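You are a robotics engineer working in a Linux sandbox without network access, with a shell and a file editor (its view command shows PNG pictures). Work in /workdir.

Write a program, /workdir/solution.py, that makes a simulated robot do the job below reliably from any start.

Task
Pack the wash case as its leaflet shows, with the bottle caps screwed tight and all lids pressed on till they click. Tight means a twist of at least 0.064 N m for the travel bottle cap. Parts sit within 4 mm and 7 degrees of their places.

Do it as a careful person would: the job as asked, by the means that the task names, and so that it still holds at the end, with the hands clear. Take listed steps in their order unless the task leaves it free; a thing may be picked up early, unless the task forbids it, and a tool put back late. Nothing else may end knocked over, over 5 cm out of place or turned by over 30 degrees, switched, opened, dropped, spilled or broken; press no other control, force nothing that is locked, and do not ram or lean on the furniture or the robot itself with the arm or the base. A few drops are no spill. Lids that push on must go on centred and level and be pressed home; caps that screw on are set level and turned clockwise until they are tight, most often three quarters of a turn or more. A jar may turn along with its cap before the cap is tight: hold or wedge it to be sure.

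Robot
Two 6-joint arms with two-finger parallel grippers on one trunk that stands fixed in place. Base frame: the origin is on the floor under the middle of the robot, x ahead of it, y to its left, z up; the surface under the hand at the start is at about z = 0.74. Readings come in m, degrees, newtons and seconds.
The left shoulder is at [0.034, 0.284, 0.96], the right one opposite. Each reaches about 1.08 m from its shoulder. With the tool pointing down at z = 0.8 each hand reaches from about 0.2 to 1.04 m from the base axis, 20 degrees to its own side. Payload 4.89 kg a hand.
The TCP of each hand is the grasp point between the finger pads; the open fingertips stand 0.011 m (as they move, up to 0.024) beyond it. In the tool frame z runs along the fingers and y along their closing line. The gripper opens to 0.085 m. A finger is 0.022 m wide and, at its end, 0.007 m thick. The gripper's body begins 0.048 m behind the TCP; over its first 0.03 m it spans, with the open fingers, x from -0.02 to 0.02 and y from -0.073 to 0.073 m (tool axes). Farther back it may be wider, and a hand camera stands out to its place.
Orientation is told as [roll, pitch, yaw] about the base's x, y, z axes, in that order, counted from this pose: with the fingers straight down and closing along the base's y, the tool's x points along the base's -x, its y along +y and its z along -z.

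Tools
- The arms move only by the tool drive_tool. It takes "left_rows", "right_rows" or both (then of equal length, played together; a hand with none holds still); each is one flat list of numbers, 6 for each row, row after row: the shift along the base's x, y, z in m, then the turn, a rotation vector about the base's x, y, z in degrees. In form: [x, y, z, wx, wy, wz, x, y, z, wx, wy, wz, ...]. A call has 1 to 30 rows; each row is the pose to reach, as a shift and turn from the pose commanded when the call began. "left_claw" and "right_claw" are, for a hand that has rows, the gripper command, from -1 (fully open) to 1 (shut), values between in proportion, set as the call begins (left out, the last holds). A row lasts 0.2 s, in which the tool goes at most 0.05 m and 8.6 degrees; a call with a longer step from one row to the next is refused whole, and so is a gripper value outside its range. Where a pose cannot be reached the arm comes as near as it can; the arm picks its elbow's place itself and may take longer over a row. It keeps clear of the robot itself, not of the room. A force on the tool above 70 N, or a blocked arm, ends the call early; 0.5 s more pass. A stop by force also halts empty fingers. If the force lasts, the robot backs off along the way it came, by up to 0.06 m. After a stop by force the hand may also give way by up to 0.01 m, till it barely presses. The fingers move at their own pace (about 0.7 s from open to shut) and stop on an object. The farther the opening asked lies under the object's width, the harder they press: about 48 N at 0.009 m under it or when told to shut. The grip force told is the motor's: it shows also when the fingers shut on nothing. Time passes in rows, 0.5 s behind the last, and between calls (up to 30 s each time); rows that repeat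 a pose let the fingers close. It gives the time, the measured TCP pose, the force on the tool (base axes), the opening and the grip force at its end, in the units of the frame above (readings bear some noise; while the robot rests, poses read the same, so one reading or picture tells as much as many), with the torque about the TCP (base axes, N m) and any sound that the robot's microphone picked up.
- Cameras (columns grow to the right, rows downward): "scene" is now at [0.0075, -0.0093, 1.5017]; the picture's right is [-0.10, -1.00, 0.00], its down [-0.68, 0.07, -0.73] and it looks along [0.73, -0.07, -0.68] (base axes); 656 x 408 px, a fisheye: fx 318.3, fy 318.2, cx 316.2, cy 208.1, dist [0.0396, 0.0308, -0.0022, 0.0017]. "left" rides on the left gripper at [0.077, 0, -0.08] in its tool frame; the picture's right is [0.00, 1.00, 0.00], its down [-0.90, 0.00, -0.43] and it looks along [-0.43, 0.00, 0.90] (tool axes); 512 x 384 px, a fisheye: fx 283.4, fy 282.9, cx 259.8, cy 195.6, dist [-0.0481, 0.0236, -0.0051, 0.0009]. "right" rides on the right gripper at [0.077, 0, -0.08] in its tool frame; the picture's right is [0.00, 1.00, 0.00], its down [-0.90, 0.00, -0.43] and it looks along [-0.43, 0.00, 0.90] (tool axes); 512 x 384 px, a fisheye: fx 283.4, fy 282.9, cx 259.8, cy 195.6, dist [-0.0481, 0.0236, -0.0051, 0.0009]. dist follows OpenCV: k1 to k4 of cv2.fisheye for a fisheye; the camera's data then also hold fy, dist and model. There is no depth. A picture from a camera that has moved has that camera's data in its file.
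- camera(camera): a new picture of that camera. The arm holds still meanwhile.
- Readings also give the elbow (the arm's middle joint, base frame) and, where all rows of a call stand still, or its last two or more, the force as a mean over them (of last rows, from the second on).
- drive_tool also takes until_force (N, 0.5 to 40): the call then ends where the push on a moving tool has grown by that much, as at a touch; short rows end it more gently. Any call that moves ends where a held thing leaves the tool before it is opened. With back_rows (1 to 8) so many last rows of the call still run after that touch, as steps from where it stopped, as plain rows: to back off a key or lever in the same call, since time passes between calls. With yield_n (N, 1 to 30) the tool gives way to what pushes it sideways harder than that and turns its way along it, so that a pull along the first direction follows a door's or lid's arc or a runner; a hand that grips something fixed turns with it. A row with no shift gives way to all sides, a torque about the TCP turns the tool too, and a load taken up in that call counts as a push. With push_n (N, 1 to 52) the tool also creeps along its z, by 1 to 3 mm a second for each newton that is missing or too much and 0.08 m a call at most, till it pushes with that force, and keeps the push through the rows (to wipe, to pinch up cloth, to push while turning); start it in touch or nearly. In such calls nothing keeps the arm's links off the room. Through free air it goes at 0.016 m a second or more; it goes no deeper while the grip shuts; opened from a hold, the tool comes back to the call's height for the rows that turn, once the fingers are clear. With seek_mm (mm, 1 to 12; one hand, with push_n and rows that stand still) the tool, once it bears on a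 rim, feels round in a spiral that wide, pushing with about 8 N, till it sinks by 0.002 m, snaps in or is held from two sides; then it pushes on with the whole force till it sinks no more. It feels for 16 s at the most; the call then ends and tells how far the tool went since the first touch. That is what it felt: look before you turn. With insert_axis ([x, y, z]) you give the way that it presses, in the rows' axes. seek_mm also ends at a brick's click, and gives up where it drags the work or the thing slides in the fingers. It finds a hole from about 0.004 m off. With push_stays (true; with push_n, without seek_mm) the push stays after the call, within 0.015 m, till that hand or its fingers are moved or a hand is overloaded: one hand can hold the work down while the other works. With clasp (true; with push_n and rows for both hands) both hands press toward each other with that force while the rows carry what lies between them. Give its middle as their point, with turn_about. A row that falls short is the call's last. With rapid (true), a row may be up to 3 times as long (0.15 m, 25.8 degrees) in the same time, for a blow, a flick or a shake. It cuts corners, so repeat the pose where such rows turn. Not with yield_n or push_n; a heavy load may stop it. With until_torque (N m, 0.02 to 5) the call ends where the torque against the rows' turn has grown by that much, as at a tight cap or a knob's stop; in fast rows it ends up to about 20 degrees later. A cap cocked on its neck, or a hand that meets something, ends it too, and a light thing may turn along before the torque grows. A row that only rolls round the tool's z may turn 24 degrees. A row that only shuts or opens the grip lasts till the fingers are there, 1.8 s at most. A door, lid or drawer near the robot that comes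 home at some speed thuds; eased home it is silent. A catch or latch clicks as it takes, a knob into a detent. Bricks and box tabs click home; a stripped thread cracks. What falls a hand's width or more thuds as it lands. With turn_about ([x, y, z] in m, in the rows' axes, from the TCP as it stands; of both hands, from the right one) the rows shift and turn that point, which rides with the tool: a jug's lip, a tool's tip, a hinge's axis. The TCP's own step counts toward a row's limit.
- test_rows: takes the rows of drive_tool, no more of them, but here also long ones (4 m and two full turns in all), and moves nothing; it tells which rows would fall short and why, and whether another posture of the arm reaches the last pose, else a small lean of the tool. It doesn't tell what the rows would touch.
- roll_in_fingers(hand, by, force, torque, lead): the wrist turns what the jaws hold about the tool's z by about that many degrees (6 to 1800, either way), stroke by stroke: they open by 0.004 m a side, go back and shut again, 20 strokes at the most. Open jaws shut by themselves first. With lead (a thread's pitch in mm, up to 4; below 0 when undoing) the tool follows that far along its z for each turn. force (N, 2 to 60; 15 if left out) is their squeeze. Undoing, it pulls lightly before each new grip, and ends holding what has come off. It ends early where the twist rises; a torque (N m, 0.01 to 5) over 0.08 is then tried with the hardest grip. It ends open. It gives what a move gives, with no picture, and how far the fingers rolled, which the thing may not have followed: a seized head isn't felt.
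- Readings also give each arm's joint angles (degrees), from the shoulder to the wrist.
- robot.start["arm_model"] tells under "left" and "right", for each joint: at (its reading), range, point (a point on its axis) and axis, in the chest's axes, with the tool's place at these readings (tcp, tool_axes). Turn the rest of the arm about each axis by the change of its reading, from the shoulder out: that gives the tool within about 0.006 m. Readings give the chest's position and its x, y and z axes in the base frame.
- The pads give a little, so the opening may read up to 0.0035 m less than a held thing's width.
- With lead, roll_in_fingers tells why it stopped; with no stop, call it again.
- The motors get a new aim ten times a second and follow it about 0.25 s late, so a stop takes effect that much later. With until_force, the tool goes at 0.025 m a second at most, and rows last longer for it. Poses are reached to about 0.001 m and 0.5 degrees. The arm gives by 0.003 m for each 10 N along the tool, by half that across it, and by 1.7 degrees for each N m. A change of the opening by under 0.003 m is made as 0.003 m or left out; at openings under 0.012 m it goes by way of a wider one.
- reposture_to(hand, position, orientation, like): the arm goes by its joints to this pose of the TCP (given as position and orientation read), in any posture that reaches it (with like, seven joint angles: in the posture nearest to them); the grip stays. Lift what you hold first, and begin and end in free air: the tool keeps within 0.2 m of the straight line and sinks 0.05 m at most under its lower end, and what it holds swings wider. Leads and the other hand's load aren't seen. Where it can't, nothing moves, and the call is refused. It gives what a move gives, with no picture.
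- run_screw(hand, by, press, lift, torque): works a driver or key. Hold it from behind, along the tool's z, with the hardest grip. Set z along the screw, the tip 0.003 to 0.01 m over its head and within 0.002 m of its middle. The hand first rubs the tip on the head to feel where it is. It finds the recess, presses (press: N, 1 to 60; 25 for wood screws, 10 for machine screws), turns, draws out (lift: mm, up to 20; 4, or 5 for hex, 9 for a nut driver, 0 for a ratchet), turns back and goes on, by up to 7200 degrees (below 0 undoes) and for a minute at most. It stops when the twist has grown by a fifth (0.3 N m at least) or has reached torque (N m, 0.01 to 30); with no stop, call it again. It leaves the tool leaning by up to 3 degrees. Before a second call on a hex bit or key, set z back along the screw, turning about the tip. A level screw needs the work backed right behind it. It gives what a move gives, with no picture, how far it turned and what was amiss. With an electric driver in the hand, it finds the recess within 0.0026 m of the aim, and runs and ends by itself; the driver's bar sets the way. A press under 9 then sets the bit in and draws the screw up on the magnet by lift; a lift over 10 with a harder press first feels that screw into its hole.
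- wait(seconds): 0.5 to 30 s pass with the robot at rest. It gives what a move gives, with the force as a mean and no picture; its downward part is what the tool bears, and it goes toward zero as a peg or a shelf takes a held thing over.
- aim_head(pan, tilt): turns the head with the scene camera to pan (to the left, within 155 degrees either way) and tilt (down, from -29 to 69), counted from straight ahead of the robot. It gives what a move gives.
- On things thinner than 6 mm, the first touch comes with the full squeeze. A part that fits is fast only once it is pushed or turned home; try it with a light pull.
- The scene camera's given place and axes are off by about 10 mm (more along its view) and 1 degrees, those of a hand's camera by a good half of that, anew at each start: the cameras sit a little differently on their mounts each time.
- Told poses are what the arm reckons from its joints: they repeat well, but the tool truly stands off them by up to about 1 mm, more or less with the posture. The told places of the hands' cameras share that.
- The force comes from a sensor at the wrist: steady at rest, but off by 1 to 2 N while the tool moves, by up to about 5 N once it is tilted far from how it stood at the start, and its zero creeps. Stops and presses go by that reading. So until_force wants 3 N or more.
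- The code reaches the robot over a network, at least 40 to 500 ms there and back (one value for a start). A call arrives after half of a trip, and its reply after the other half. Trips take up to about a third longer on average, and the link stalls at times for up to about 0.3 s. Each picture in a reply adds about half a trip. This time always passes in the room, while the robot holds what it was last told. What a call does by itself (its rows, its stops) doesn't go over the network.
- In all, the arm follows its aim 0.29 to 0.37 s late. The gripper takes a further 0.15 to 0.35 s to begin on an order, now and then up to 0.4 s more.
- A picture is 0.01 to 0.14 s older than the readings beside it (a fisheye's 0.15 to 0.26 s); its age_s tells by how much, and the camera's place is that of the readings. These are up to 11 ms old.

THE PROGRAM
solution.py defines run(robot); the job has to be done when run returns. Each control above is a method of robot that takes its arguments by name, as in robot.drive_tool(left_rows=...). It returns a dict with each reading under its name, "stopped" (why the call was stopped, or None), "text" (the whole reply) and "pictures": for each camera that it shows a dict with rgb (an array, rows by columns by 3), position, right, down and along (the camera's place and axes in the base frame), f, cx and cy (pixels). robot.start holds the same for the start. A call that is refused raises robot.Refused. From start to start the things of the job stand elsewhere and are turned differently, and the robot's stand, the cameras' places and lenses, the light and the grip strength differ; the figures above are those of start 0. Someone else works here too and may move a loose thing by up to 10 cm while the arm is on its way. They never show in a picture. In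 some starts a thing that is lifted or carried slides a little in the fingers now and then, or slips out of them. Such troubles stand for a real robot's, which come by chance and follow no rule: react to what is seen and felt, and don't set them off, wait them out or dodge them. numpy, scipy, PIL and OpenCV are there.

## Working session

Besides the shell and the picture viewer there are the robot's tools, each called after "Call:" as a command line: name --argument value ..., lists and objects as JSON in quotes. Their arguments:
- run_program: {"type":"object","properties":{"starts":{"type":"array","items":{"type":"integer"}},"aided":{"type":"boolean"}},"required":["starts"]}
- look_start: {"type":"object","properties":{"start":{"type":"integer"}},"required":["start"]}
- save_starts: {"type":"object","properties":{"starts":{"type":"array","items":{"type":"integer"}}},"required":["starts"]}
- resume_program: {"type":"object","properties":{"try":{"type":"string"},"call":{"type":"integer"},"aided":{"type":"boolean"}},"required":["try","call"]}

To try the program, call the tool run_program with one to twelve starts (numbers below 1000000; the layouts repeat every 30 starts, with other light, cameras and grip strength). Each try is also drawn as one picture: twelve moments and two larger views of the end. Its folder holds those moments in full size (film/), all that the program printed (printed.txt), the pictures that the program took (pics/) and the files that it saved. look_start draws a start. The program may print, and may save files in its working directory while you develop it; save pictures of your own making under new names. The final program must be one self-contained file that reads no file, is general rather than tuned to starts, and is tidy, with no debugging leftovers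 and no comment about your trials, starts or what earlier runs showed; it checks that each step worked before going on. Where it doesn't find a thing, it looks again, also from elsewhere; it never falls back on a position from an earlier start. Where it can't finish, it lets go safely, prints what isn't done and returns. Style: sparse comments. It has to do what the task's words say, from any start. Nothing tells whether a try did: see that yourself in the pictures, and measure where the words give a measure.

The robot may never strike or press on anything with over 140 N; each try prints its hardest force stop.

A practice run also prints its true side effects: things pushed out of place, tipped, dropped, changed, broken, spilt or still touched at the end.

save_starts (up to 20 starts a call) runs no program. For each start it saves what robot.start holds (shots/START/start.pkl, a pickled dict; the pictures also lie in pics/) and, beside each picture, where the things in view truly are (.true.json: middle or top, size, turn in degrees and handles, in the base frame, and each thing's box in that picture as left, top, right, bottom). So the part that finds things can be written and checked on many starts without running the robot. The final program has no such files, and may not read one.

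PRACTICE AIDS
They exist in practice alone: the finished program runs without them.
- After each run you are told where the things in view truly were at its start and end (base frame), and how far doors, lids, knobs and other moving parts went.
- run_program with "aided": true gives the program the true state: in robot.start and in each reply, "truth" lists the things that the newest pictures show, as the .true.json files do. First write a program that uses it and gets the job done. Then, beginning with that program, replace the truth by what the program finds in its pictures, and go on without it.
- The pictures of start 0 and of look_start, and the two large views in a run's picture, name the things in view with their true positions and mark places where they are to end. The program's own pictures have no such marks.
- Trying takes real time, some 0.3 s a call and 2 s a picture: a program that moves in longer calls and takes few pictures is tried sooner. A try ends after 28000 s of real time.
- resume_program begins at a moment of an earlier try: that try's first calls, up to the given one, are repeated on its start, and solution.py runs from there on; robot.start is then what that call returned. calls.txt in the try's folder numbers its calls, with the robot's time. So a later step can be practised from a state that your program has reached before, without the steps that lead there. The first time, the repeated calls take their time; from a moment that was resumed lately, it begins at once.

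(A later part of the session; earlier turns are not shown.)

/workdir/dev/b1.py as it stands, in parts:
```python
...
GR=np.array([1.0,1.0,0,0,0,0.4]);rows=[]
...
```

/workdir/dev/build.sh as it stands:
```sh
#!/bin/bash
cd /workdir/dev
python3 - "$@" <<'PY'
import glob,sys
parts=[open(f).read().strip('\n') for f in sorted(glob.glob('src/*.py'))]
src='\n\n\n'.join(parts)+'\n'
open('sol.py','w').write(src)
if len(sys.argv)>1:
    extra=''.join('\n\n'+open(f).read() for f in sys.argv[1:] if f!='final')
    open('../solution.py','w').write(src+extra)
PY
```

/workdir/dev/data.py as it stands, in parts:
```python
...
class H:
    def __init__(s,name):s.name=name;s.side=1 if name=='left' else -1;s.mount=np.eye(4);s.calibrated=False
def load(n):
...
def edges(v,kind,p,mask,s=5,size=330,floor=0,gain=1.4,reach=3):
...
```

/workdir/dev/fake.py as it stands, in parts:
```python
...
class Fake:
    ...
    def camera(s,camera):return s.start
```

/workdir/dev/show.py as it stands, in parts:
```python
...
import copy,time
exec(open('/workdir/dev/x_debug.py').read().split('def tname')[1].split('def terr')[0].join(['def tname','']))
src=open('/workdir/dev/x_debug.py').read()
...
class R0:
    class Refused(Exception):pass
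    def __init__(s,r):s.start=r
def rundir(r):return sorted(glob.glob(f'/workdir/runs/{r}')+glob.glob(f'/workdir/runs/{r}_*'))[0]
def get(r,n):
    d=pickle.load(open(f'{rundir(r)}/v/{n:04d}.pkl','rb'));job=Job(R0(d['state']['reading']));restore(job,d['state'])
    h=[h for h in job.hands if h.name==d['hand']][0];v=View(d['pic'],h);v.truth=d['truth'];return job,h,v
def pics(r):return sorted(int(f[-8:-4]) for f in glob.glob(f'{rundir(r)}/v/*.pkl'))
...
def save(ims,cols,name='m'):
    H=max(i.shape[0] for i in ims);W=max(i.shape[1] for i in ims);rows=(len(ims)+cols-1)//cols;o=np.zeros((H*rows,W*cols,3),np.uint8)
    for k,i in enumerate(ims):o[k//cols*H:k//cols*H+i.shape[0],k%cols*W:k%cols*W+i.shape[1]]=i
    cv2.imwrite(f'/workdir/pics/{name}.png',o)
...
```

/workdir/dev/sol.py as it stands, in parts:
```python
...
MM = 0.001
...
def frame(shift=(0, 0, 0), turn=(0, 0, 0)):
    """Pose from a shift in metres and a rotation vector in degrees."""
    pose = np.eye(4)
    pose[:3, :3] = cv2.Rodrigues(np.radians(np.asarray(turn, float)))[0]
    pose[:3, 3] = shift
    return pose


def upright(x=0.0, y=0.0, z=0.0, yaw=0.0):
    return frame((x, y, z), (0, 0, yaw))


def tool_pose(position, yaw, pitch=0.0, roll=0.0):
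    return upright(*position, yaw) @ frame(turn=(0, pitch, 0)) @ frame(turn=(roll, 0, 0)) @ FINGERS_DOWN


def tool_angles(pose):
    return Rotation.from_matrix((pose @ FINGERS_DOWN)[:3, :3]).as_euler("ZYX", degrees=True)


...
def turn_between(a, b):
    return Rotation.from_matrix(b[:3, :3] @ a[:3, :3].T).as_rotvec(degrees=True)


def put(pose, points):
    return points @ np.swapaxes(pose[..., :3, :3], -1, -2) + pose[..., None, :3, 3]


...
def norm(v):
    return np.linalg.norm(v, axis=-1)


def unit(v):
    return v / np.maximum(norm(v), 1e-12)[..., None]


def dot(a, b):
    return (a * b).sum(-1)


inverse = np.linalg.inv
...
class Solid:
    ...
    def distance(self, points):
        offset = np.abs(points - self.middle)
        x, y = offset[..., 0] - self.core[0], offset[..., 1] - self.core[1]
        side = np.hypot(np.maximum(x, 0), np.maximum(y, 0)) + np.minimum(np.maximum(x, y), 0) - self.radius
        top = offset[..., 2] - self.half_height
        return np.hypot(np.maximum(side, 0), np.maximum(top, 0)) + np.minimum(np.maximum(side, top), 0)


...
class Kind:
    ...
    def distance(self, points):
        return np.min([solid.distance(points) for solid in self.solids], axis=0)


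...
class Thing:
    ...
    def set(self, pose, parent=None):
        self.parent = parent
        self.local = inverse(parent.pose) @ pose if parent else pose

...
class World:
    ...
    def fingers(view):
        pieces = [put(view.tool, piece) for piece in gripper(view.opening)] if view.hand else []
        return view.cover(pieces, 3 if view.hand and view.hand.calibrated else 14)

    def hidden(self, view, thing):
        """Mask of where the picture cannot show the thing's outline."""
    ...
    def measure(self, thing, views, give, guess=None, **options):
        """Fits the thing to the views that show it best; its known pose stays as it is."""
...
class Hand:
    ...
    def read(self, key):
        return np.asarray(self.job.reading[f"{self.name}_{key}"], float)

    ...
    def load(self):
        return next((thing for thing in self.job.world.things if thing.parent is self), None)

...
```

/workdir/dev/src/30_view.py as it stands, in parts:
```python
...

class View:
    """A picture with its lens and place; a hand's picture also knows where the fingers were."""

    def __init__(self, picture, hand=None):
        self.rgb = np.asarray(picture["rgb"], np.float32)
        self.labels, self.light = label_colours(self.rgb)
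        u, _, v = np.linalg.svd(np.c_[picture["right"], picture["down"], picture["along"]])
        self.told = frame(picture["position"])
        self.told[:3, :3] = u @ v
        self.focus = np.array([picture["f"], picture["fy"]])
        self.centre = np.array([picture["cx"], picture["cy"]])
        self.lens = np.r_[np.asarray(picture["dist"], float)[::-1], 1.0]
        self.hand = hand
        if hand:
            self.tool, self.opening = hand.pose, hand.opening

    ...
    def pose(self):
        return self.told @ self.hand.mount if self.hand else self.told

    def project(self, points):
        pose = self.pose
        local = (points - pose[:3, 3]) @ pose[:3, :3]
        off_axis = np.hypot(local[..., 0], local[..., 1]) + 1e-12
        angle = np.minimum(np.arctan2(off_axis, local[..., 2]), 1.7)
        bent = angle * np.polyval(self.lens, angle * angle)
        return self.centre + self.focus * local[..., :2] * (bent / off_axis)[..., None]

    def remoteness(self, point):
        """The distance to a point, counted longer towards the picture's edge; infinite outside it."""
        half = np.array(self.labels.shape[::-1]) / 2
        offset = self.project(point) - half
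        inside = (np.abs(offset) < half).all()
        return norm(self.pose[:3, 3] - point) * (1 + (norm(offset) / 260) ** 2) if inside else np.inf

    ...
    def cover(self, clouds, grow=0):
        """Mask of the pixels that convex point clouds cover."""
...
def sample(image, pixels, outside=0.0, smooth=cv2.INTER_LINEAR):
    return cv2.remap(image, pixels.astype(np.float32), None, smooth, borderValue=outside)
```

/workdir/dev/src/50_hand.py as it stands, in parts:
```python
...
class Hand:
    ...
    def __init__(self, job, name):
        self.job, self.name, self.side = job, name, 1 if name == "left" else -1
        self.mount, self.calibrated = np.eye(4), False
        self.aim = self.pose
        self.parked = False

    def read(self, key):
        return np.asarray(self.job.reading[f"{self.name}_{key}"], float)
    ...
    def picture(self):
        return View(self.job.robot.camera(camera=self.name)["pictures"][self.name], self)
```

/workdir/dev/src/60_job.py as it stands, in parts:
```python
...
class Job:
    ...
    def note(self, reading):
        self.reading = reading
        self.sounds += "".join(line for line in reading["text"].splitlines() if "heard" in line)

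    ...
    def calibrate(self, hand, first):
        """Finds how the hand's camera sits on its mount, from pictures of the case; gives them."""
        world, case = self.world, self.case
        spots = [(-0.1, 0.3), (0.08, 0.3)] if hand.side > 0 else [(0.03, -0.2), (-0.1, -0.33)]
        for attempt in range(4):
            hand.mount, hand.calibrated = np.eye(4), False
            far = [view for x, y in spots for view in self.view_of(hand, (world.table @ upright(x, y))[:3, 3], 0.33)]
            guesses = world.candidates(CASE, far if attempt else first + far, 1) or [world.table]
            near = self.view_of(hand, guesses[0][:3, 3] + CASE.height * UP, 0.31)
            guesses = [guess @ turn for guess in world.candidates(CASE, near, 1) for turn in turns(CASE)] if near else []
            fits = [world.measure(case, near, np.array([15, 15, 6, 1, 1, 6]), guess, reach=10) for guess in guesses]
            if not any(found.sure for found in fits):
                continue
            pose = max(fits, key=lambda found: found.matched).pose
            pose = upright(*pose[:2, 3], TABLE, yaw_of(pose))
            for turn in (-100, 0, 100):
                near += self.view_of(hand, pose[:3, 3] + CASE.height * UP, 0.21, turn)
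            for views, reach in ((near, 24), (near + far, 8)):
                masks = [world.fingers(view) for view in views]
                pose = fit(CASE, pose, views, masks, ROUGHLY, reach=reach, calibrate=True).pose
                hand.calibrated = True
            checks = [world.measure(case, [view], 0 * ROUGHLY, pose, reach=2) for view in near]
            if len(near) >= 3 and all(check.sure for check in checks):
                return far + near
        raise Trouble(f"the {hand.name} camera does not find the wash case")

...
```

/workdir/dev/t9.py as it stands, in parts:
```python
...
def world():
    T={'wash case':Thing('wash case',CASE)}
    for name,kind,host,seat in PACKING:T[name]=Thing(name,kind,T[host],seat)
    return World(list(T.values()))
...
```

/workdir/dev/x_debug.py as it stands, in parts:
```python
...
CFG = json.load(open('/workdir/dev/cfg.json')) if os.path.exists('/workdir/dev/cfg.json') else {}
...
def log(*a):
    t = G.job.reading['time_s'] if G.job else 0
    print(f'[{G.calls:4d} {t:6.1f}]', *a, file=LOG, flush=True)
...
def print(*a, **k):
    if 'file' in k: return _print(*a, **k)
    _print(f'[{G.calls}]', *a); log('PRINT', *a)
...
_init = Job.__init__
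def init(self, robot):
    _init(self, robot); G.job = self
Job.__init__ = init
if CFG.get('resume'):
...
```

```bash
cd /workdir/dev; python3 - <<'E'
from show import *
np.set_printoptions(precision=2)
r='020_start1'
for n in pics(r)[12:40]:
    job,h,v=get(r,n);d=inverse(h.pose)@v.told
    D=pickle.load(open(f'{rundir(r)}/v/{n:04d}.pkl','rb'))
    print(n,h.name,d[:3,3]*1e3,turn_between(np.eye(4),d),h.read('orientation'),h.read('position'),D['pic'].get('age_s'))
print({k:v for k,v in D['pic'].items() if k!='rgb'})
E
grep -n "camera" ../runs/020_start1/calls.txt | head -3; ls ../runs/020_start1
```

```text
28 left [ 77.22  -0.28 -79.9 ] [-19.94 -19.95  88.34] [ -0.2  35.9 -90. ] [0.78 0.49 0.89] 0.196
33 left [ 77.22  -0.34 -79.9 ] [-19.95 -19.89  88.34] [ -0.1  35.9 -90. ] [0.78 0.48 0.94] 0.214
35 left [ 77.01  -0.43 -80.32] [-19.95 -19.92  88.41] [  -0.2   36.2 -148.1] [0.79 0.03 0.94] 0.212
38 left [ 77.2   -0.67 -80.59] [-19.99 -19.97  88.41] [  -0.3   36.1 -148. ] [0.83 0.05 0.87] 0.197
45 left [ 76.93  -0.3  -80.33] [-19.9  -19.95  88.35] [  -0.2   35.6 -147.5] [0.83 0.05 0.87] 0.19
52 left [ 76.99  -0.63 -80.34] [-19.97 -20.01  88.4 ] [  -0.2   35.8 -147.9] [0.83 0.05 0.89] 0.193
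55 left [ 76.97   0.7  -80.33] [-20.02 -20.07  88.35] [ 0.1  0.2 79.9] [0.73 0.33 0.89] 0.196
60 left [ 76.98   0.8  -80.13] [-20.   -20.06  88.36] [ 0.1  0.2 79.9] [0.73 0.33 0.93] 0.194
62 left [ 77.37  -0.51 -80.18] [-20.06 -19.96  88.34] [ -0.4  -0.5 -67.6] [0.83 0.01 0.93] 0.202
65 left [ 77.22  -0.35 -80.21] [-19.92 -19.99  88.41] [  0.3  -0.3 -68. ] [0.84 0.01 0.86] 0.192
72 left [ 77.27  -0.12 -80.3 ] [-19.93 -19.98  88.43] [ -0.2   0.  -68. ] [0.84 0.01 0.89] 0.181
74 left [ 77.03  -0.45 -80.53] [-19.95 -19.91  88.39] [  -0.1   24.  -120.1] [0.89 0.42 0.89] 0.203
79 left [ 76.99  -0.45 -80.44] [-19.96 -19.92  88.37] [  -0.1   24.  -120.1] [0.89 0.42 0.94] 0.19
82 left [ 76.95   0.82 -80.42] [-20.   -20.06  88.38] [ 0.1 23.9 81.9] [ 0.84 -0.01  0.94] 0.204
85 left [ 76.86   0.46 -80.46] [-20.02 -20.06  88.38] [ 0.1 23.9 82.4] [ 0.84 -0.04  0.87] 0.204
91 left [ 76.92   0.27 -80.14] [-20.03 -20.05  88.38] [-1.  29.9 81.5] [ 0.84 -0.04  0.87] 0.193
97 left [ 76.98   0.64 -80.11] [-19.99 -19.99  88.41] [-0.9 30.1 81.9] [ 0.84 -0.04  0.87] 0.207
103 left [ 76.96   0.33 -80.46] [-20.   -19.99  88.39] [-0.6 30.1 81.8] [ 0.84 -0.04  0.87] 0.209
109 left [ 76.73   0.47 -80.09] [-20.04 -19.99  88.38] [-0.8 30.4 82.1] [ 0.84 -0.04  0.87] 0.192
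115 left [ 77.06   0.4  -80.17] [-20.05 -20.03  88.34] [-1.  29.9 81.6] [ 0.84 -0.04  0.87] 0.183
121 left [ 76.88  -0.06 -80.52] [-20.03 -20.05  88.34] [-1.  30.3 81.8] [ 0.84 -0.04  0.87] 0.183
127 left [ 77.01   0.6  -80.1 ] [-20.01 -20.02  88.33] [-1.  30.1 81.7] [ 0.84 -0.04  0.87] 0.184
134 left [ 76.97   0.35 -80.34] [-20.   -19.98  88.33] [-0.5 30.1 82. ] [ 0.84 -0.04  0.87] 0.213
141 left [ 76.94   0.48 -80.31] [-19.99 -20.01  88.33] [-0.7 30.2 81.5] [ 0.84 -0.04  0.87] 0.194
147 left [ 77.01   0.28 -80.5 ] [-19.93 -20.02  88.33] [-0.7 30.2 81.5] [ 0.84 -0.04  0.87] 0.181
153 left [ 77.01   0.3  -80.52] [-20.   -19.94  88.36] [-1.2 30.4 81.4] [ 0.84 -0.04  0.87] 0.192
160 left [ 77.22   0.52 -80.49] [-19.99 -20.07  88.37] [-0.7 30.2 82.1] [ 0.84 -0.    0.94] 0.21
163 left [ 76.85   0.48 -80.32] [-20.06 -20.01  88.37] [-0.1 23.5 82.1] [ 0.84 -0.04  0.87] 0.192
{'position': array([ 0.83, -0.08,  0.97]), 'right': array([-0.99,  0.14, -0.  ]), 'down': array([0.14, 0.99, 0.04]), 'along': array([ 0.01,  0.04, -1.  ]), 'f': 283.4, 'cx': 259.8, 'cy': 195.6, 'fy': 282.9, 'dist': array([-0.05,  0.02, -0.01,  0.  ]), 'model': 'fisheye', 'age_s': 0.192}
3:3 7.1 s camera
5:5 10.5 s camera
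7:7 14.6 s camera
calls.txt
end_truth.pkl
film
film.png
log.txt
pics
printed.txt
solution.py
state170.pkl
state210.pkl
state251.pkl
state26.pkl
state293.pkl
state314.pkl
state333.pkl
state352.pkl
state378.pkl
state404.pkl
state424.pkl
state443.pkl
state52.pkl
state549.pkl
state72.pkl
v
```

```bash
cd /workdir/dev; python3 - <<'E'
from show import *
np.set_printoptions(precision=2)
for d in sorted(glob.glob('/workdir/runs/020*')):
    r=d.split('/')[-1];X={'left':[],'right':[]}
    for n in pics(r):
        D=pickle.load(open(f'{d}/v/{n:04d}.pkl','rb'));R=D['state']['reading'];h=D['hand'];p=D['pic']
        P=tool_pose(np.array(R[h+'_position']),*np.array(R[h+'_orientation'])[::-1])
        aim=[x for x in D['state']['hands'] if x['name']==h][0]['aim']
        c=np.array(p['position'])-P[:3,:3]@[.077,0,-.08]
        X[h].append(np.r_[c-P[:3,3],c-aim[:3,3]]*1e3)
    for h in X:
        if X[h]:print(r,h,len(X[h]),np.mean(X[h],0),np.std(X[h],0))
print(R[h+'_position'],p['position'])
E
python3 - <<'E'
import pickle
D=pickle.load(open('/workdir/runs/020_start1/v/0038.pkl','rb'));print(repr(D['pic']['position'].tolist()),D['pic']['right'].tolist(),D['state']['reading']['left_position'],D['state']['reading']['text'])
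E
```

```text
020_start1 left 89 [-0.42  0.23  0.26 -0.41  0.24  0.22] [0.19 0.16 0.18 0.24 0.23 0.26]
020_start1 right 35 [0.26 0.31 0.76 0.26 0.3  0.79] [0.17 0.16 0.19 0.23 0.24 0.25]
020_start2 left 79 [-0.52  0.02  0.32 -0.51  0.01  0.28] [0.17 0.19 0.18 0.23 0.21 0.26]
020_start2 right 20 [0.09 0.44 0.91 0.08 0.41 0.82] [0.18 0.13 0.19 0.2  0.26 0.28]
020_start3 left 120 [-0.44  0.02  0.2  -0.47  0.01  0.14] [0.18 0.14 0.17 0.26 0.23 0.2 ]
020_start3 right 7 [ 0.02  0.29  0.74 -0.04  0.32  0.64] [0.2  0.18 0.15 0.22 0.21 0.22]
020_start4 left 85 [-0.36  0.26  0.23 -0.35  0.28  0.18] [0.16 0.17 0.17 0.22 0.2  0.25]
020_start4 right 27 [0.3  0.28 0.69 0.26 0.24 0.68] [0.16 0.2  0.15 0.22 0.25 0.19]
020_start6 left 79 [-0.03  0.43  0.25 -0.04  0.45  0.22] [0.17 0.18 0.19 0.21 0.22 0.21]
020_start6 right 35 [0.48 0.02 0.64 0.42 0.07 0.62] [0.18 0.18 0.17 0.22 0.22 0.22]
020_start7 left 69 [0.13 0.53 0.3  0.1  0.53 0.23] [0.18 0.17 0.14 0.22 0.19 0.24]
020_start7 right 32 [ 0.56 -0.1   0.86  0.52 -0.08  0.78] [0.21 0.22 0.16 0.26 0.23 0.18]
020_start8 left 91 [ 0.42 -0.43  0.3   0.41 -0.43  0.29] [0.17 0.17 0.16 0.22 0.23 0.23]
020_start8 right 35 [-0.38 -0.42  0.97 -0.39 -0.42  0.86] [0.16 0.2  0.21 0.26 0.32 0.27]
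020_start9 left 66 [ 0.42 -0.07  0.24  0.39 -0.1   0.27] [0.17 0.2  0.19 0.22 0.23 0.24]
020_start9 right 6 [-0.1  -0.36  0.74 -0.15 -0.31  0.71] [0.19 0.14 0.12 0.27 0.09 0.15]
[0.42, -0.2697, 1.0297] [0.94 0.03 0.93]
[0.838, 0.0626, 0.9759] [0.532, -0.8468, -0.0042] [0.8255, 0.0545, 0.8653] time_s: 98.0
left_position: [0.8255, 0.0545, 0.8653]
left_orientation: [-0.3, 36.1, -148.0]
left_contact_force: [-0.2, 0.9, 1.3]
left_ft_torque: [-0.16, 0.08, -0.07]
left_grip_width: 0.0355
left_grasp_force: 42.7
left_joint angles: [24.6, 52.5, 0.0, 67.3, 141.4, 119.6, -129.2]
left_elbow: [0.3639, 0.274, 1.2191]
right_position: [0.4203, -0.2696, 1.0297]
right_orientation: [0.0, -0.2, 0.1]
right_contact_force: [-0.2, 0.0, -0.1]
right_ft_torque: [0.0, -0.05, -0.01]
right_grip_width: 0.0853
right_grasp_force: 0.0
right_joint angles: [2.6, -15.6, 0.0, 120.0, 104.7, 90.0, 2.4]
right_elbow: [-0.0538, -0.418, 1.369]
left joints allow a turn about the tool's z of: [40.0, -300.0]
chest position: [0.0, -0.0001, 0.96]
chest axes: [[1.0, 0.0, 0.0], [0.0, 1.0, 0.0], [0.0, 0.0, 1.0]]
head pan, tilt: [-7.8, 60.1]
```

```bash
cd /workdir/dev; python3 - <<'E'
p='src/30_view.py';s=open(p).read()
s=s.replace('''class View:
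    """A picture with its lens and place; a hand's picture also knows where the fingers were."""
''','''def told_pose(picture):
    u, _, v = np.linalg.svd(np.c_[picture["right"], picture["down"], picture["along"]])
    pose = frame(picture["position"])
    pose[:3, :3] = u @ v
    return pose


class View:
    """A picture with its lens and place; a hand's picture also knows where the fingers were."""
''')
s=s.replace('''        u, _, v = np.linalg.svd(np.c_[picture["right"], picture["down"], picture["along"]])
        self.told = frame(picture["position"])
        self.told[:3, :3] = u @ v
''','''        self.told = told_pose(picture)
''')
s=s.replace("return self.told @ self.hand.mount if","return self.tool @ self.hand.mount if")
open(p,'w').write(s)
p='src/50_hand.py';s=open(p).read()
s=s.replace('''        self.mount, self.calibrated = np.eye(4), False
        self.aim = self.pose
''','''        self.aim = self.pose
        self.mount = self.told_mount = inverse(self.pose) @ told_pose(job.robot.start["pictures"][name])
        self.calibrated = False
''')
s=s.replace('''        return View(self.job.robot.camera(camera=self.name)["pictures"][self.name], self)''','''        self.job.note(self.job.robot.camera(camera=self.name))
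        return View(self.job.reading["pictures"][self.name], self)''')
open(p,'w').write(s)
p='src/60_job.py';s=open(p).read()
s=s.replace("hand.mount, hand.calibrated = np.eye(4), False","hand.mount, hand.calibrated = hand.told_mount, False")
open(p,'w').write(s)
p='show.py';s=open(p).read()
s=s.replace('''    def __init__(s,r):s.start=r''','''    def __init__(s,r):s.start=dict(r,pictures={k:dict(position=[0,0,0],right=[1,0,0],down=[0,1,0],along=[0,0,1]) for k in('left','right')})
NOM=frame((.077,0,-.08),(-20.0,-20.0,88.37))
_restore=restore
def restore(job,s):
    _restore(job,s)
    for h,d in zip(job.hands,s['hands']):
        if 'told_mount' not in d:h.mount=NOM@h.mount''')
open(p,'w').write(s)
p='data.py';s=open(p).read()
s=s.replace("s.mount=np.eye(4);","s.mount=frame((.077,0,-.08),(-20.0,-20.0,88.37));")
open(p,'w').write(s)
p='x_debug.py';s=open(p).read()
s=s.replace('''def init(self, robot):
''','''def init(self, robot):
    if CFG.get('resume'): robot.start = dict(robot.start, pictures={k: dict(position=[0,0,0],right=[1,0,0],down=[0,1,0],along=[0,0,1]) for k in ('left','right')})
''')
open(p,'w').write(s)
E
./build.sh; time python3 b1.py
```

```text
ref len, ref strict, steady len, steady strict, slid share, dfoot dz dtilt | perturbed: steady, slid, dfoot dz dtilt
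cap            54 med [0.9  0.89 0.88 0.86 0.88 0.32 0.5  0.3  0.11 0.88 0.32 0.65 1.49]
                  bad [0.66 0.21 0.75 0.68 0.75 0.7  1.47 1.04 0.76 0.74 0.96 2.06 6.92]
tube           18 med [0.84 0.8  0.82 0.76 0.8  0.42 0.62 0.38 0.34 0.8  0.41 0.99 0.44]
                  bad [ 0.69  0.35  0.65  0.63  0.66  1.06  3.44  0.87  0.92  0.67 11.05  3.69  7.89]
pot            32 med [0.82 0.82 0.84 0.82 0.87 0.55 0.51 1.25 0.24 0.87 0.5  0.6  1.6 ]
                  bad [ 0.66  0.66  0.52  0.38  0.69  4.97  4.04 10.27  0.56  0.69  4.92  3.99 10.15]
potlid         30 med [0.91 0.91 0.88 0.86 0.89 0.3  0.55 0.34 0.19 0.89 0.4  0.67 1.01]
                  bad [0.89 0.75 0.78 0.66 0.82 0.8  1.01 1.24 0.71 0.82 0.98 1.25 3.17]
dish           14 med [0.81 0.81 0.78 0.78 0.84 0.51 0.65 2.13 0.11 0.83 0.33 0.58 1.9 ]
                  bad [0.75 0.75 0.68 0.68 0.79 2.05 1.88 4.53 0.43 0.72 2.13 1.96 4.68]
soap           14 med [0.9  0.87 0.9  0.87 0.91 0.13 0.35 1.15 0.12 0.91 0.55 0.4  2.44]
                  bad [0.74 0.73 0.7  0.69 0.84 0.6  1.01 2.37 0.38 0.84 2.17 1.55 6.86]
soap dish lid  13 med [0.78 0.57 0.67 0.67 0.74 0.49 0.41 0.55 0.24 0.72 0.4  0.47 1.25]
                  bad [0.42 0.42 0.41 0.41 0.67 0.91 1.27 3.1  0.64 0.65 0.94 1.47 2.93]
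wash case lid  13 med [0.89 0.89 0.87 0.85 0.87 2.63 0.97 1.39 0.56 0.87 2.95 0.97 1.48]
                  bad [0.82 0.82 0.75 0.67 0.74 4.02 1.77 1.91 0.85 0.76 5.25 2.08 2.38]
bottle         46 med [0.9  0.85 0.89 0.84 0.9  0.26 0.26 0.28 0.33 0.89 0.3  0.31 0.27]
                  bad [0.72 0.58 0.52 0.52 0.74 6.11 1.67 5.54 0.58 0.72 6.12 1.5  5.56]
real	0m20.911s
user	0m20.884s
sys	0m0.228s
```

```bash
cd /workdir/dev; python3 - <<'E'
import pickle,numpy as np
np.set_printoptions(precision=2,suppress=True,linewidth=200)
R=pickle.load(open('b1.pkl','rb'))
for r,n,name,x in R:
    if x[4]-x[2]>0.08:print(r,n,name,x[[0,2,3,4]],x[5:8],x[-1].round(1))
print('missed perturbed')
g=np.array([x[9]-x[8] for *_,x in R]);print(np.percentile(g,[1,3,5,10,25]))
for r,n,name,x in R:
    if x[9]-x[8]<0.12:print(r,n,name,x[8:13])
E
```

```text
019_start0 237 day cream pot [0.66 0.65 0.65 0.76] [ 0.79 -1.12 -0.86] 1.9
019_start0 240 day cream pot [0.66 0.73 0.73 0.81] [ 0.64 -0.69 -1.14] 1.1
019_start0 374 soap dish lid [0.78 0.62 0.62 0.77] [ 0.27  0.23 -0.26] 0.7
020_start1 62 shower gel bottle [0.76 0.75 0.74 0.85] [-0.32  0.04  0.77] 0.5
020_start1 65 shower gel bottle [0.76 0.75 0.74 0.87] [-0.46  0.06  0.87] 0.1
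020_start1 307 toothbrush tube [0.86 0.78 0.72 0.89] [-1.06  2.04  0.11] 0.3
020_start1 323 day cream pot [0.77 0.79 0.79 0.87] [ 0.58 -0.07 -2.78] 0.6
020_start1 417 soap dish [0.82 0.76 0.76 0.84] [ 0.62 -0.19 -2.28] 1.0
020_start1 456 soap dish lid [0.74 0.63 0.63 0.74] [ 0.18 -0.08  2.06] 0.8
020_start2 380 soap dish lid [0.85 0.09 0.09 0.83] [-0.26 -2.99  2.51] 2.7
020_start2 383 soap dish lid [0.85 0.11 0.11 0.83] [ 0.13 -2.96  3.19] 2.7
020_start3 73 conditioner bottle [0.88 0.42 0.36 0.91] [ 0.   -3.78 -0.01] 3.7
020_start3 76 conditioner bottle [0.88 0.32 0.3  0.9 ] [-0.42 -3.77  0.36] 3.0
020_start4 323 day cream pot [0.74 0.64 0.64 0.77] [ 1.14 -0.91 -2.49] 0.2
020_start4 415 soap dish [0.81 0.68 0.68 0.83] [ 2.05 -1.88 -4.53] 0.8
020_start4 441 soap [0.84 0.81 0.81 0.9 ] [-0.   -0.6   2.05] 1.0
020_start6 242 day cream pot [0.77 0.64 0.64 0.85] [ 1.16 -0.99 -3.69] 1.2
020_start6 245 day cream pot [0.77 0.75 0.75 0.84] [ 0.68 -0.26 -3.14] 1.0
020_start6 342 soap dish [0.75 0.71 0.71 0.83] [-0.46  1.01  0.49] 1.0
020_start6 378 soap dish lid [0.42 0.45 0.45 0.68] [-0.91  0.51 -1.56] 1.0
020_start6 392 soap dish lid [0.55 0.41 0.41 0.75] [-0.6   0.48  3.1 ] 1.2
020_start6 395 soap dish lid [0.55 0.46 0.46 0.72] [-0.68  0.02  1.54] 1.1
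020_start7 219 toothbrush tube [0.69 0.65 0.65 0.74] [ 0.44 -2.89  0.83] 0.7
020_start7 351 soap dish [0.78 0.77 0.77 0.87] [ 1.5  -1.28 -3.36] 1.0
020_start7 354 soap dish [0.78 0.71 0.71 0.84] [ 1.46 -1.12 -3.51] 0.3
020_start7 371 soap [0.74 0.7  0.69 0.91] [ 0.12 -1.01  2.28] 0.4
020_start7 374 soap [0.74 0.79 0.76 0.9 ] [ 0.27 -0.97  1.17] 0.6
020_start8 58 shower gel bottle [0.91 0.79 0.79 0.92] [-0.33 -1.46  0.48] 1.0
020_start8 237 day cream pot [0.76 0.71 0.71 0.81] [ 0.66 -0.6  -1.86] 0.8
020_start9 76 conditioner bottle [0.72 0.52 0.52 0.77] [ 6.11 -0.27 -5.54] 1.0
020_start9 295 day cream pot [0.8  0.52 0.38 0.93] [  4.97  -4.04 -10.27] 0.9
missed perturbed
[0.03 0.22 0.28 0.33 0.44]
019_start0 217 toothbrush tube [ 0.92  0.9  -0.38  2.59 -0.83]
020_start4 223 shower gel bottle's cap [ 0.76  0.79 -0.33  1.43  0.03]
020_start7 393 soap dish lid [0.64 0.65 0.27 0.07 2.54]
020_start8 501 wash case lid [ 0.85  0.88 -5.05  1.94  2.38]
```

```bash
cd /workdir/dev; cat > b2.py <<'E'
from b1 import *
def ev(r,n):
    c=[c for c in C if c['run']==r and n in c['pics']][0]
    job,h,v=get(r,c['pics'][0]);t=h.load;t.local=c['local'].copy();f0=job.world.measure(t,[v],GR,reach=4,lenient=True);t.set(f0.pose,h);ref=t.local.copy()
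    job,h,v=get(r,n);t=h.load;t.local=ref
    m=job.world.hidden(v,t);im=edges(v,t.kind,t.pose,m,s=2.4,size=400,gain=1.6,reach=6);cv2.putText(im,f'{r} {n}',(4,14),0,.5,(0,255,255),1);return im
save([ev(*a) for a in [('020_start9',289),('020_start9',292),('020_start9',295),('020_start9',71),('020_start9',73),('020_start9',76),('020_start6',390),('020_start6',392),('020_start4',415)]],3)
E
python3 b2.py
```

```text
(no output)
```

View /workdir/pics/m.png

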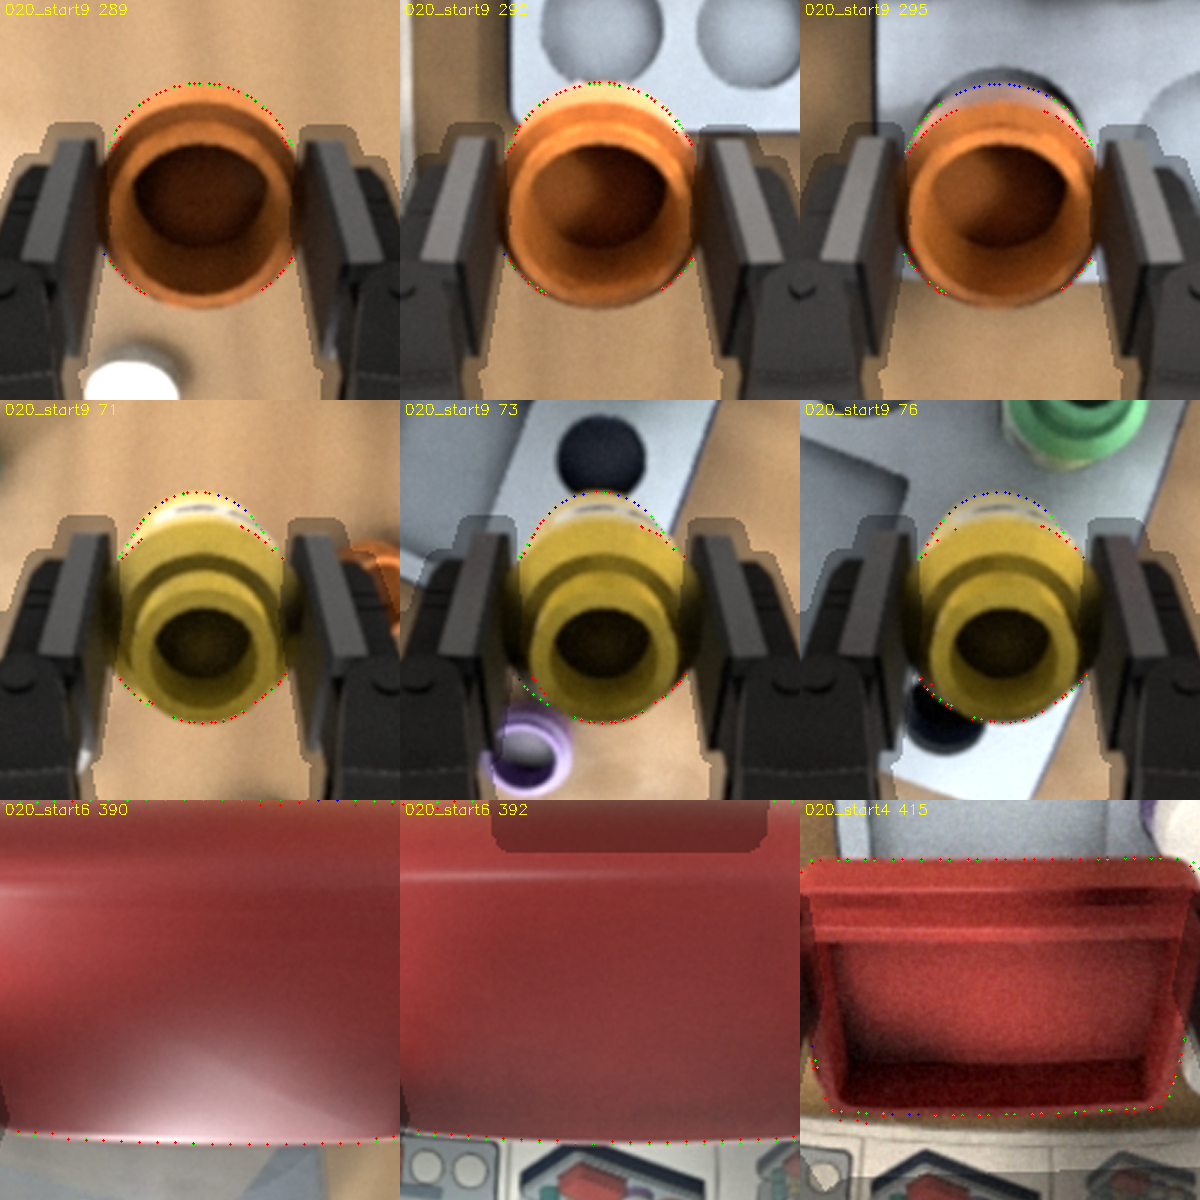

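```bash
cd /workdir/dev; python3 - <<'E'
p='src/30_view.py';s=open(p).read()
s=s.replace('''    def remoteness(self, point):''','''    def rays(self, pixels):
        offset = (pixels - self.centre) / self.focus
        angle = norm(offset)
        for _ in range(6):
            angle = norm(offset) / np.polyval(self.lens, angle * angle)
        return np.c_[unit(offset) * np.sin(angle)[:, None], np.cos(angle)] @ self.pose[:3, :3].T

    def edges(self):
        """The direction of the edges as a doubled angle, of length near 1 on the crest of a clear one."""
        logs = np.log(cv2.GaussianBlur(self.rgb, (0, 0), 1.2) + 8)
        doubled = ((cv2.Sobel(logs, -1, 1, 0) + 1j * cv2.Sobel(logs, -1, 0, 1)) ** 2).sum(-1)
        doubled /= cv2.dilate(np.abs(doubled), np.ones((5, 5))) + 0.03
        return np.dstack([doubled.real, doubled.imag]).astype(np.float32)

    def remoteness(self, point):''')
open(p,'w').write(s)
p='src/35_fit.py';s=open(p).read()
s=s.rstrip('\n')+'''


class Imprint:
    """The edges that a part shows when just gripped, from which to tell how it has slid in the fingers."""

    def __init__(self, part, view, hidden):
        edges = view.edges()
        own = view.cover([put(part.pose, solid.points) for solid in part.kind.seen], 2) > hidden
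        rows, columns = np.argwhere(own & (norm(edges) > 0.55)).T
        chosen = slice(None, None, len(rows) // 600 + 1)
        self.edges = edges[rows[chosen], columns[chosen]]
        rays = view.rays(np.c_[columns, rows][chosen])
        points = view.pose[:3, 3] + rays[:, None] * np.arange(0.05, 0.25, MM / 2)[:, None]
        gaps = np.min([solid.distance(put(inverse(part.pose), points)) for solid in part.kind.seen], axis=0)
        points = points[np.arange(len(points)), np.maximum(gaps, 0).argmin(1)]
        pads = part.pose @ upright(0, part.hold.aside * MM, (part.hold.tips + 8) * MM)
        pads = upright(*pads[:3, 3], tool_angles(view.tool)[0])
        self.points, self.part = put(inverse(pads), points), inverse(pads) @ part.pose
        self.pads = inverse(view.tool) @ pads

    def follow(self, view):
        """The part's pose in the tool frame: as gripped, unless a slide between the pads matches clearly better."""
        edges = view.edges()

        def motions(slides):
            across, up, tilt = slides.T
            poses = np.tile(np.eye(4), (len(slides), 1, 1))
            poses[:, :3, :3] = Rotation.from_euler("y", tilt[:, None], degrees=True).as_matrix()
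            poses[:, 0, 3], poses[:, 2, 3] = across * MM, up * MM
            return self.pads @ poses

        def match(slides):
            found = sample(edges, view.project(put(view.tool @ motions(slides), self.points)))
            return dot(found, self.edges).mean(1) - 0.012 * norm(slides / (1.5, 4, 3))

        still = best = np.zeros(3)
        for steps, size in ((8, 1.0), (3, 0.3)):
            span = np.arange(-steps, steps + 1)
            slides = best + np.stack(np.meshgrid(0.7 * span, span - 5 * (steps > 3), 1.5 * span), -1).reshape(-1, 3) * size
            best = slides[match(slides).argmax()]
        self.scores = unmoved, moved = match(np.array([still, best]));self.best=best
        return motions((best if unmoved < 0.75 * moved else still)[None])[0] @ self.part
'''
open(p,'w').write(s)
E
./build.sh
cat > b3.py <<'E'
from b1 import *
rows=[];t0=time.time()
for c in C:
    T=c['truth']
    if T[0] is None:continue
    job,h,v=get(c['run'],c['pics'][0]);t=h.load;t.local=c['local'].copy()
    t.set(job.world.measure(t,[v],GR,reach=4,lenient=True).pose,h);I=Imprint(t,v,job.world.fingers(v))
    for n,tr in list(zip(c['pics'],T))[1:3]:
        if tr is None:continue
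        job,h,v=get(c['run'],n);I.follow(v)
        rows.append((c['run'],n,t.name,np.r_[len(I.points),I.scores,I.scores[0]/I.scores[1],I.best,norm(tr[:3]-T[0][:3])]))
print(time.time()-t0,len(rows))
np.set_printoptions(precision=2)
X=np.array([x for *_,x in rows]);print(np.percentile(X,[0,5,50,95,100],axis=0))
for r,n,name,x in rows:
    if x[3]<.93 or x[1]<.25:print(r,n,name,x)
E
python3 b3.py
```

```text
68.37619805335999 239
[[319.     0.08   0.09   0.4   -1.61  -4.    -2.55   0.06]
 [385.4    0.16   0.18   0.91  -0.23  -1.    -1.5    0.26]
 [507.     0.31   0.32   1.     0.     0.     0.     0.82]
 [590.1    0.47   0.47   1.     0.5    0.3    1.5    1.78]
 [600.     0.5    0.5    1.     1.12   2.7    3.45   3.67]]
019_start0 136 shower gel bottle's cap [415.     0.08   0.09   0.95  -0.21   0.3   -1.95   1.77]
019_start0 139 shower gel bottle's cap [415.     0.1    0.1    0.98  -0.42   0.6   -1.35   1.69]
019_start0 277 day cream pot's lid [490.     0.19   0.19   1.     0.     0.     0.     2.17]
019_start0 280 day cream pot's lid [490.     0.19   0.19   1.     0.     0.     0.     2.01]
020_start1 179 shampoo bottle's cap [463.     0.18   0.18   1.     0.     0.     0.     0.34]
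020_start1 182 shampoo bottle's cap [463.     0.18   0.18   1.     0.     0.     0.     0.6 ]
020_start1 220 shower gel bottle's cap [450.     0.13   0.13   1.     0.     0.     0.     0.62]
020_start1 223 shower gel bottle's cap [450.     0.14   0.14   1.     0.     0.     0.     0.33]
020_start1 388 night cream pot's lid [431.     0.13   0.16   0.83   0.21  -1.    -1.95   0.68]
020_start1 391 night cream pot's lid [431.     0.15   0.19   0.82  -0.42  -0.1   -1.5    0.6 ]
020_start1 453 soap dish lid [546.     0.19   0.19   1.     0.     0.     0.     0.56]
020_start1 456 soap dish lid [546.     0.19   0.19   1.     0.     0.     0.     0.79]
020_start2 135 shower gel bottle's cap [584.     0.24   0.24   1.     0.     0.6    0.     0.82]
020_start2 138 shower gel bottle's cap [584.     0.21   0.21   1.     0.     0.     0.     0.16]
020_start2 184 conditioner bottle's cap [517.     0.22   0.22   1.     0.     0.     0.     0.47]
020_start2 187 conditioner bottle's cap [517.     0.23   0.23   1.     0.     0.     0.     0.58]
020_start2 309 night cream pot's lid [520.     0.22   0.22   0.98   0.21   0.     0.9    1.02]
020_start2 312 night cream pot's lid [520.     0.25   0.27   0.91  -0.42  -0.1   -1.65   1.03]
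020_start2 359 soap [568.     0.16   0.16   1.     0.     0.     0.     0.87]
020_start2 362 soap [568.     0.18   0.18   1.     0.     0.     0.     0.74]
020_start2 380 soap dish lid [531.     0.08   0.18   0.42   0.    -2.     1.95   2.74]
020_start2 383 soap dish lid [531.     0.1    0.14   0.7    0.    -1.7    2.4    2.75]
020_start3 73 conditioner bottle [468.     0.14   0.33   0.43   0.21  -4.     0.     3.67]
020_start3 76 conditioner bottle [468.     0.13   0.32   0.4   -0.21  -3.7    0.45   2.99]
020_start3 95 shampoo bottle's cap [416.     0.24   0.24   1.     0.     0.     0.     0.68]
020_start3 135 shower gel bottle's cap [488.     0.25   0.27   0.91  -0.21  -0.4    0.     1.16]
020_start3 173 conditioner bottle's cap [584.     0.16   0.18   0.88   0.     1.     1.95   0.31]
020_start3 176 conditioner bottle's cap [584.     0.18   0.2    0.92   0.42  -0.9    1.95   0.47]
020_start4 181 shampoo bottle's cap [465.     0.23   0.23   1.     0.     0.     0.     0.94]
020_start4 223 shower gel bottle's cap [405.     0.2    0.22   0.93   0.7   -1.3    2.55   1.12]
020_start4 226 shower gel bottle's cap [405.     0.2    0.21   0.95   0.7   -1.3    2.55   0.78]
020_start4 264 conditioner bottle's cap [484.     0.2    0.21   0.95   0.7   -1.3    1.5    0.62]
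020_start4 267 conditioner bottle's cap [484.     0.22   0.23   0.96   0.7   -1.3    1.5    0.69]
020_start4 361 day cream pot's lid [458.     0.19   0.22   0.87  -0.21  -0.7   -1.05   1.1 ]
020_start4 364 day cream pot's lid [458.     0.22   0.26   0.85  -0.21  -0.7   -1.05   0.45]
020_start4 387 night cream pot's lid [489.     0.1    0.1    1.     0.     0.     0.     0.69]
020_start4 390 night cream pot's lid [489.     0.09   0.09   1.     0.     0.     0.     1.25]
020_start6 92 shampoo bottle's cap [377.     0.22   0.25   0.91  -0.42   0.3   -1.05   0.34]
020_start6 95 shampoo bottle's cap [377.     0.24   0.26   0.93   0.     0.    -1.5    0.16]
020_start6 141 shower gel bottle's cap [427.     0.24   0.24   0.99  -0.42   0.3   -0.9    0.86]
020_start6 185 conditioner bottle's cap [404.     0.21   0.21   1.     0.     0.     0.     0.39]
020_start6 316 night cream pot's lid [467.     0.22   0.23   0.99   0.21  -0.3    1.35   0.7 ]
020_start6 358 soap [561.     0.17   0.17   1.     0.     0.     0.     0.79]
020_start6 361 soap [561.     0.18   0.18   1.     0.     0.     0.     1.37]
020_start6 392 soap dish lid [578.     0.17   0.18   0.95   0.     0.7    0.     1.24]
020_start6 395 soap dish lid [578.     0.16   0.18   0.92   0.7    0.     0.     1.13]
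020_start7 96 shampoo bottle's cap [371.     0.25   0.26   0.94   0.49  -0.7    1.5    0.21]
020_start7 177 conditioner bottle's cap [345.     0.25   0.28   0.91   1.12  -1.9    3.45   1.2 ]
020_start7 374 soap [434.     0.25   0.29   0.87  -1.61   2.7   -2.4    0.56]
020_start7 390 soap dish lid [574.     0.18   0.18   1.     0.     0.     0.     1.68]
020_start7 393 soap dish lid [574.     0.18   0.18   1.     0.     0.     0.     1.95]
020_start8 136 shower gel bottle's cap [437.     0.19   0.19   1.     0.     0.     0.     0.7 ]
020_start8 139 shower gel bottle's cap [437.     0.19   0.19   1.     0.     0.     0.     0.69]
020_start8 177 conditioner bottle's cap [456.     0.24   0.26   0.94  -0.42   0.3   -1.95   0.89]
020_start8 180 conditioner bottle's cap [456.     0.23   0.25   0.92  -0.7    0.4   -1.95   0.96]
020_start8 310 night cream pot's lid [487.     0.2    0.2    1.     0.     0.     0.     1.13]
020_start8 313 night cream pot's lid [487.     0.23   0.23   1.     0.     0.     0.     1.11]
020_start8 472 soap dish lid [557.     0.24   0.24   1.     0.     0.     0.     0.71]
020_start9 141 shampoo bottle's cap [514.     0.17   0.18   0.95   0.7   -1.     2.55   0.71]
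020_start9 144 shampoo bottle's cap [514.     0.16   0.16   0.97   0.49  -0.7    1.65   0.92]
020_start9 232 conditioner bottle's cap [404.     0.22   0.25   0.91  -0.21  -0.1   -2.55   0.52]
020_start9 235 conditioner bottle's cap [404.     0.22   0.25   0.9   -0.07  -0.6   -1.95   0.71]
```

```bash
cd /workdir/dev; for e in 0.1 0.3; do sed -i -E "s/np.ones\(\(5, 5\)\)\) \+ [0-9.]+/np.ones((5, 5))) + $e/" src/30_view.py; ./build.sh; sed -i 's/if x\[3\]<.93 or x\[1\]<.25/if x[3]<.88 or x[1]<.15/' b3.py; python3 b3.py; done
```

```text
64.84306120872498 239
[[300.     0.1    0.1    0.35  -1.61  -4.3   -5.55   0.06]
 [319.5    0.21   0.22   0.89  -0.42  -1.3   -1.51   0.26]
 [478.     0.36   0.36   1.     0.     0.     0.     0.82]
 [577.     0.49   0.49   1.     0.49   0.3    1.5    1.78]
 [599.     0.53   0.53   1.     1.12   2.7    3.45   3.67]]
019_start0 136 shower gel bottle's cap [559.     0.1    0.1    0.99  -0.21   0.3   -1.35   1.77]
019_start0 139 shower gel bottle's cap [559.     0.14   0.14   1.     0.     0.     0.     1.69]
020_start1 220 shower gel bottle's cap [320.     0.13   0.13   1.     0.     0.     0.     0.62]
020_start1 223 shower gel bottle's cap [320.     0.13   0.13   1.     0.     0.     0.     0.33]
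020_start1 388 night cream pot's lid [305.     0.28   0.35   0.81   0.21  -1.    -1.95   0.68]
020_start1 391 night cream pot's lid [305.     0.34   0.41   0.84  -0.42  -0.1   -1.5    0.6 ]
020_start2 380 soap dish lid [476.     0.12   0.33   0.35   0.    -1.7    2.4    2.74]
020_start2 383 soap dish lid [476.     0.15   0.26   0.59   0.    -1.6    2.55   2.75]
020_start3 73 conditioner bottle [486.     0.15   0.36   0.43   0.21  -4.3    0.     3.67]
020_start3 76 conditioner bottle [486.     0.14   0.35   0.41   0.    -4.     0.45   2.99]
020_start3 173 conditioner bottle's cap [348.     0.15   0.19   0.82   0.     1.     1.95   0.31]
020_start4 361 day cream pot's lid [571.     0.27   0.31   0.88  -0.21  -0.7   -1.05   1.1 ]
020_start6 395 soap dish lid [566.     0.26   0.3    0.87   0.28   2.3   -2.4    1.13]
020_start7 374 soap [360.     0.28   0.34   0.83  -1.61   2.7   -2.85   0.56]
63.24337673187256 239
[[233.     0.09   0.09   0.27  -0.98  -4.3   -4.95   0.06]
 [297.9    0.2    0.22   0.91  -0.42  -1.3   -1.5    0.26]
 [445.     0.37   0.37   1.     0.     0.     0.     0.82]
 [573.2    0.49   0.49   1.     0.63   0.3    1.35   1.78]
 [599.     0.54   0.54   1.     1.12   1.7    3.45   3.67]]
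019_start0 136 shower gel bottle's cap [319.     0.09   0.09   1.     0.     0.     0.     1.77]
020_start1 220 shower gel bottle's cap [308.     0.11   0.11   1.     0.     0.     0.     0.62]
020_start1 223 shower gel bottle's cap [308.     0.09   0.09   1.     0.     0.     0.     0.33]
020_start1 388 night cream pot's lid [499.     0.27   0.32   0.87   0.21  -1.    -1.95   0.68]
020_start2 380 soap dish lid [505.     0.1    0.37   0.27   0.07  -2.1    1.95   2.74]
020_start2 383 soap dish lid [505.     0.16   0.28   0.55   0.28  -1.1    3.45   2.75]
020_start3 73 conditioner bottle [503.     0.13   0.36   0.37   0.42  -4.3   -0.45   3.67]
020_start3 76 conditioner bottle [503.     0.14   0.36   0.39   0.    -4.     0.45   2.99]
020_start3 173 conditioner bottle's cap [368.     0.17   0.2    0.84   0.     1.     1.95   0.31]
020_start6 378 soap dish lid [548.     0.23   0.28   0.84   0.28  -0.7    1.05   0.99]
020_start8 472 soap dish lid [586.     0.28   0.32   0.85  -0.42  -2.1   -3.6    0.71]
```

```bash
cd /workdir/dev; sed -i -E "s/np.ones\(\(5, 5\)\)\) \+ [0-9.]+/np.ones((5, 5))) + 0.2/" src/30_view.py; ./build.sh; python3 slides.py 019 020 | grep MOVED; grep -h "PRINT" ../runs/020*/log.txt | cut -c1-140; grep -h -i "moved\|someone" ../runs/020*/printed.txt ../runs/020*/calls.txt | head
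```

```text
020_start3 751 MOVED toothbrush tube [   9.   -2. -119.]
020_start6 383 MOVED soap dish lid [   0.    0. -127.]
020_start7 342 MOVED travel soap dish [-16. -91.   0.]
[ 157  358.3] PRINT the conditioner bottle does not go in; trying again
[ 529 1256.5] PRINT the soap dish lid does not go in; trying again
[ 597 1401.9] PRINT The wash case is packed and shut.
[ 172  427.2] PRINT the fingers missed the conditioner bottle's cap; trying again
[ 349  822.5] PRINT the soap has moved; trying again
[ 436 1005.7] PRINT The wash case is packed and shut.
[ 303  623.4] PRINT the toothbrush tube does not go in; trying again
[ 391  767.0] PRINT the toothbrush tube does not go in; trying again
[ 479  911.4] PRINT the toothbrush tube does not go in; trying again
[ 567 1055.5] PRINT the toothbrush tube does not go in; trying again
[ 655 1199.8] PRINT the toothbrush tube does not go in; trying again
[ 740 1338.2] PRINT the toothbrush tube does not go in; trying again
[ 742 1340.0] PRINT Stopped: row 1 steps farther than a row can; nothing moved.
[ 753 1372.0] PRINT Not done: toothbrush tube, day cream pot, night cream pot, day cream pot's lid, night cream pot's lid, soap dish, soap, 
[ 158  263.4] PRINT the conditioner bottle does not go in; trying again
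[ 528  950.4] PRINT The wash case is packed and shut.
[ 129  313.9] PRINT the fingers missed the shower gel bottle's cap; trying again
[ 383  918.1] PRINT the soap dish lid cannot be put in as it is held; trying again
[ 465 1069.0] PRINT the soap dish lid does not go in; trying again
[ 514 1169.8] PRINT The wash case is packed and shut.
[ 339  707.7] PRINT the fingers missed the soap dish; trying again
[ 455  916.0] PRINT The wash case is packed and shut.
[ 271  573.6] PRINT the fingers met something beside the day cream pot's lid; trying again
[ 274  577.2] PRINT the day cream pot's lid has moved; trying again
[ 421  813.5] PRINT the soap dish does not go in; trying again
[ 581 1066.4] PRINT the wash case lid does not go in; trying again
[ 623 1128.5] PRINT The wash case is packed and shut.
[349] the soap has moved; trying again
[742] Stopped: row 1 steps farther than a row can; nothing moved.
[274] the day cream pot's lid has moved; trying again
```

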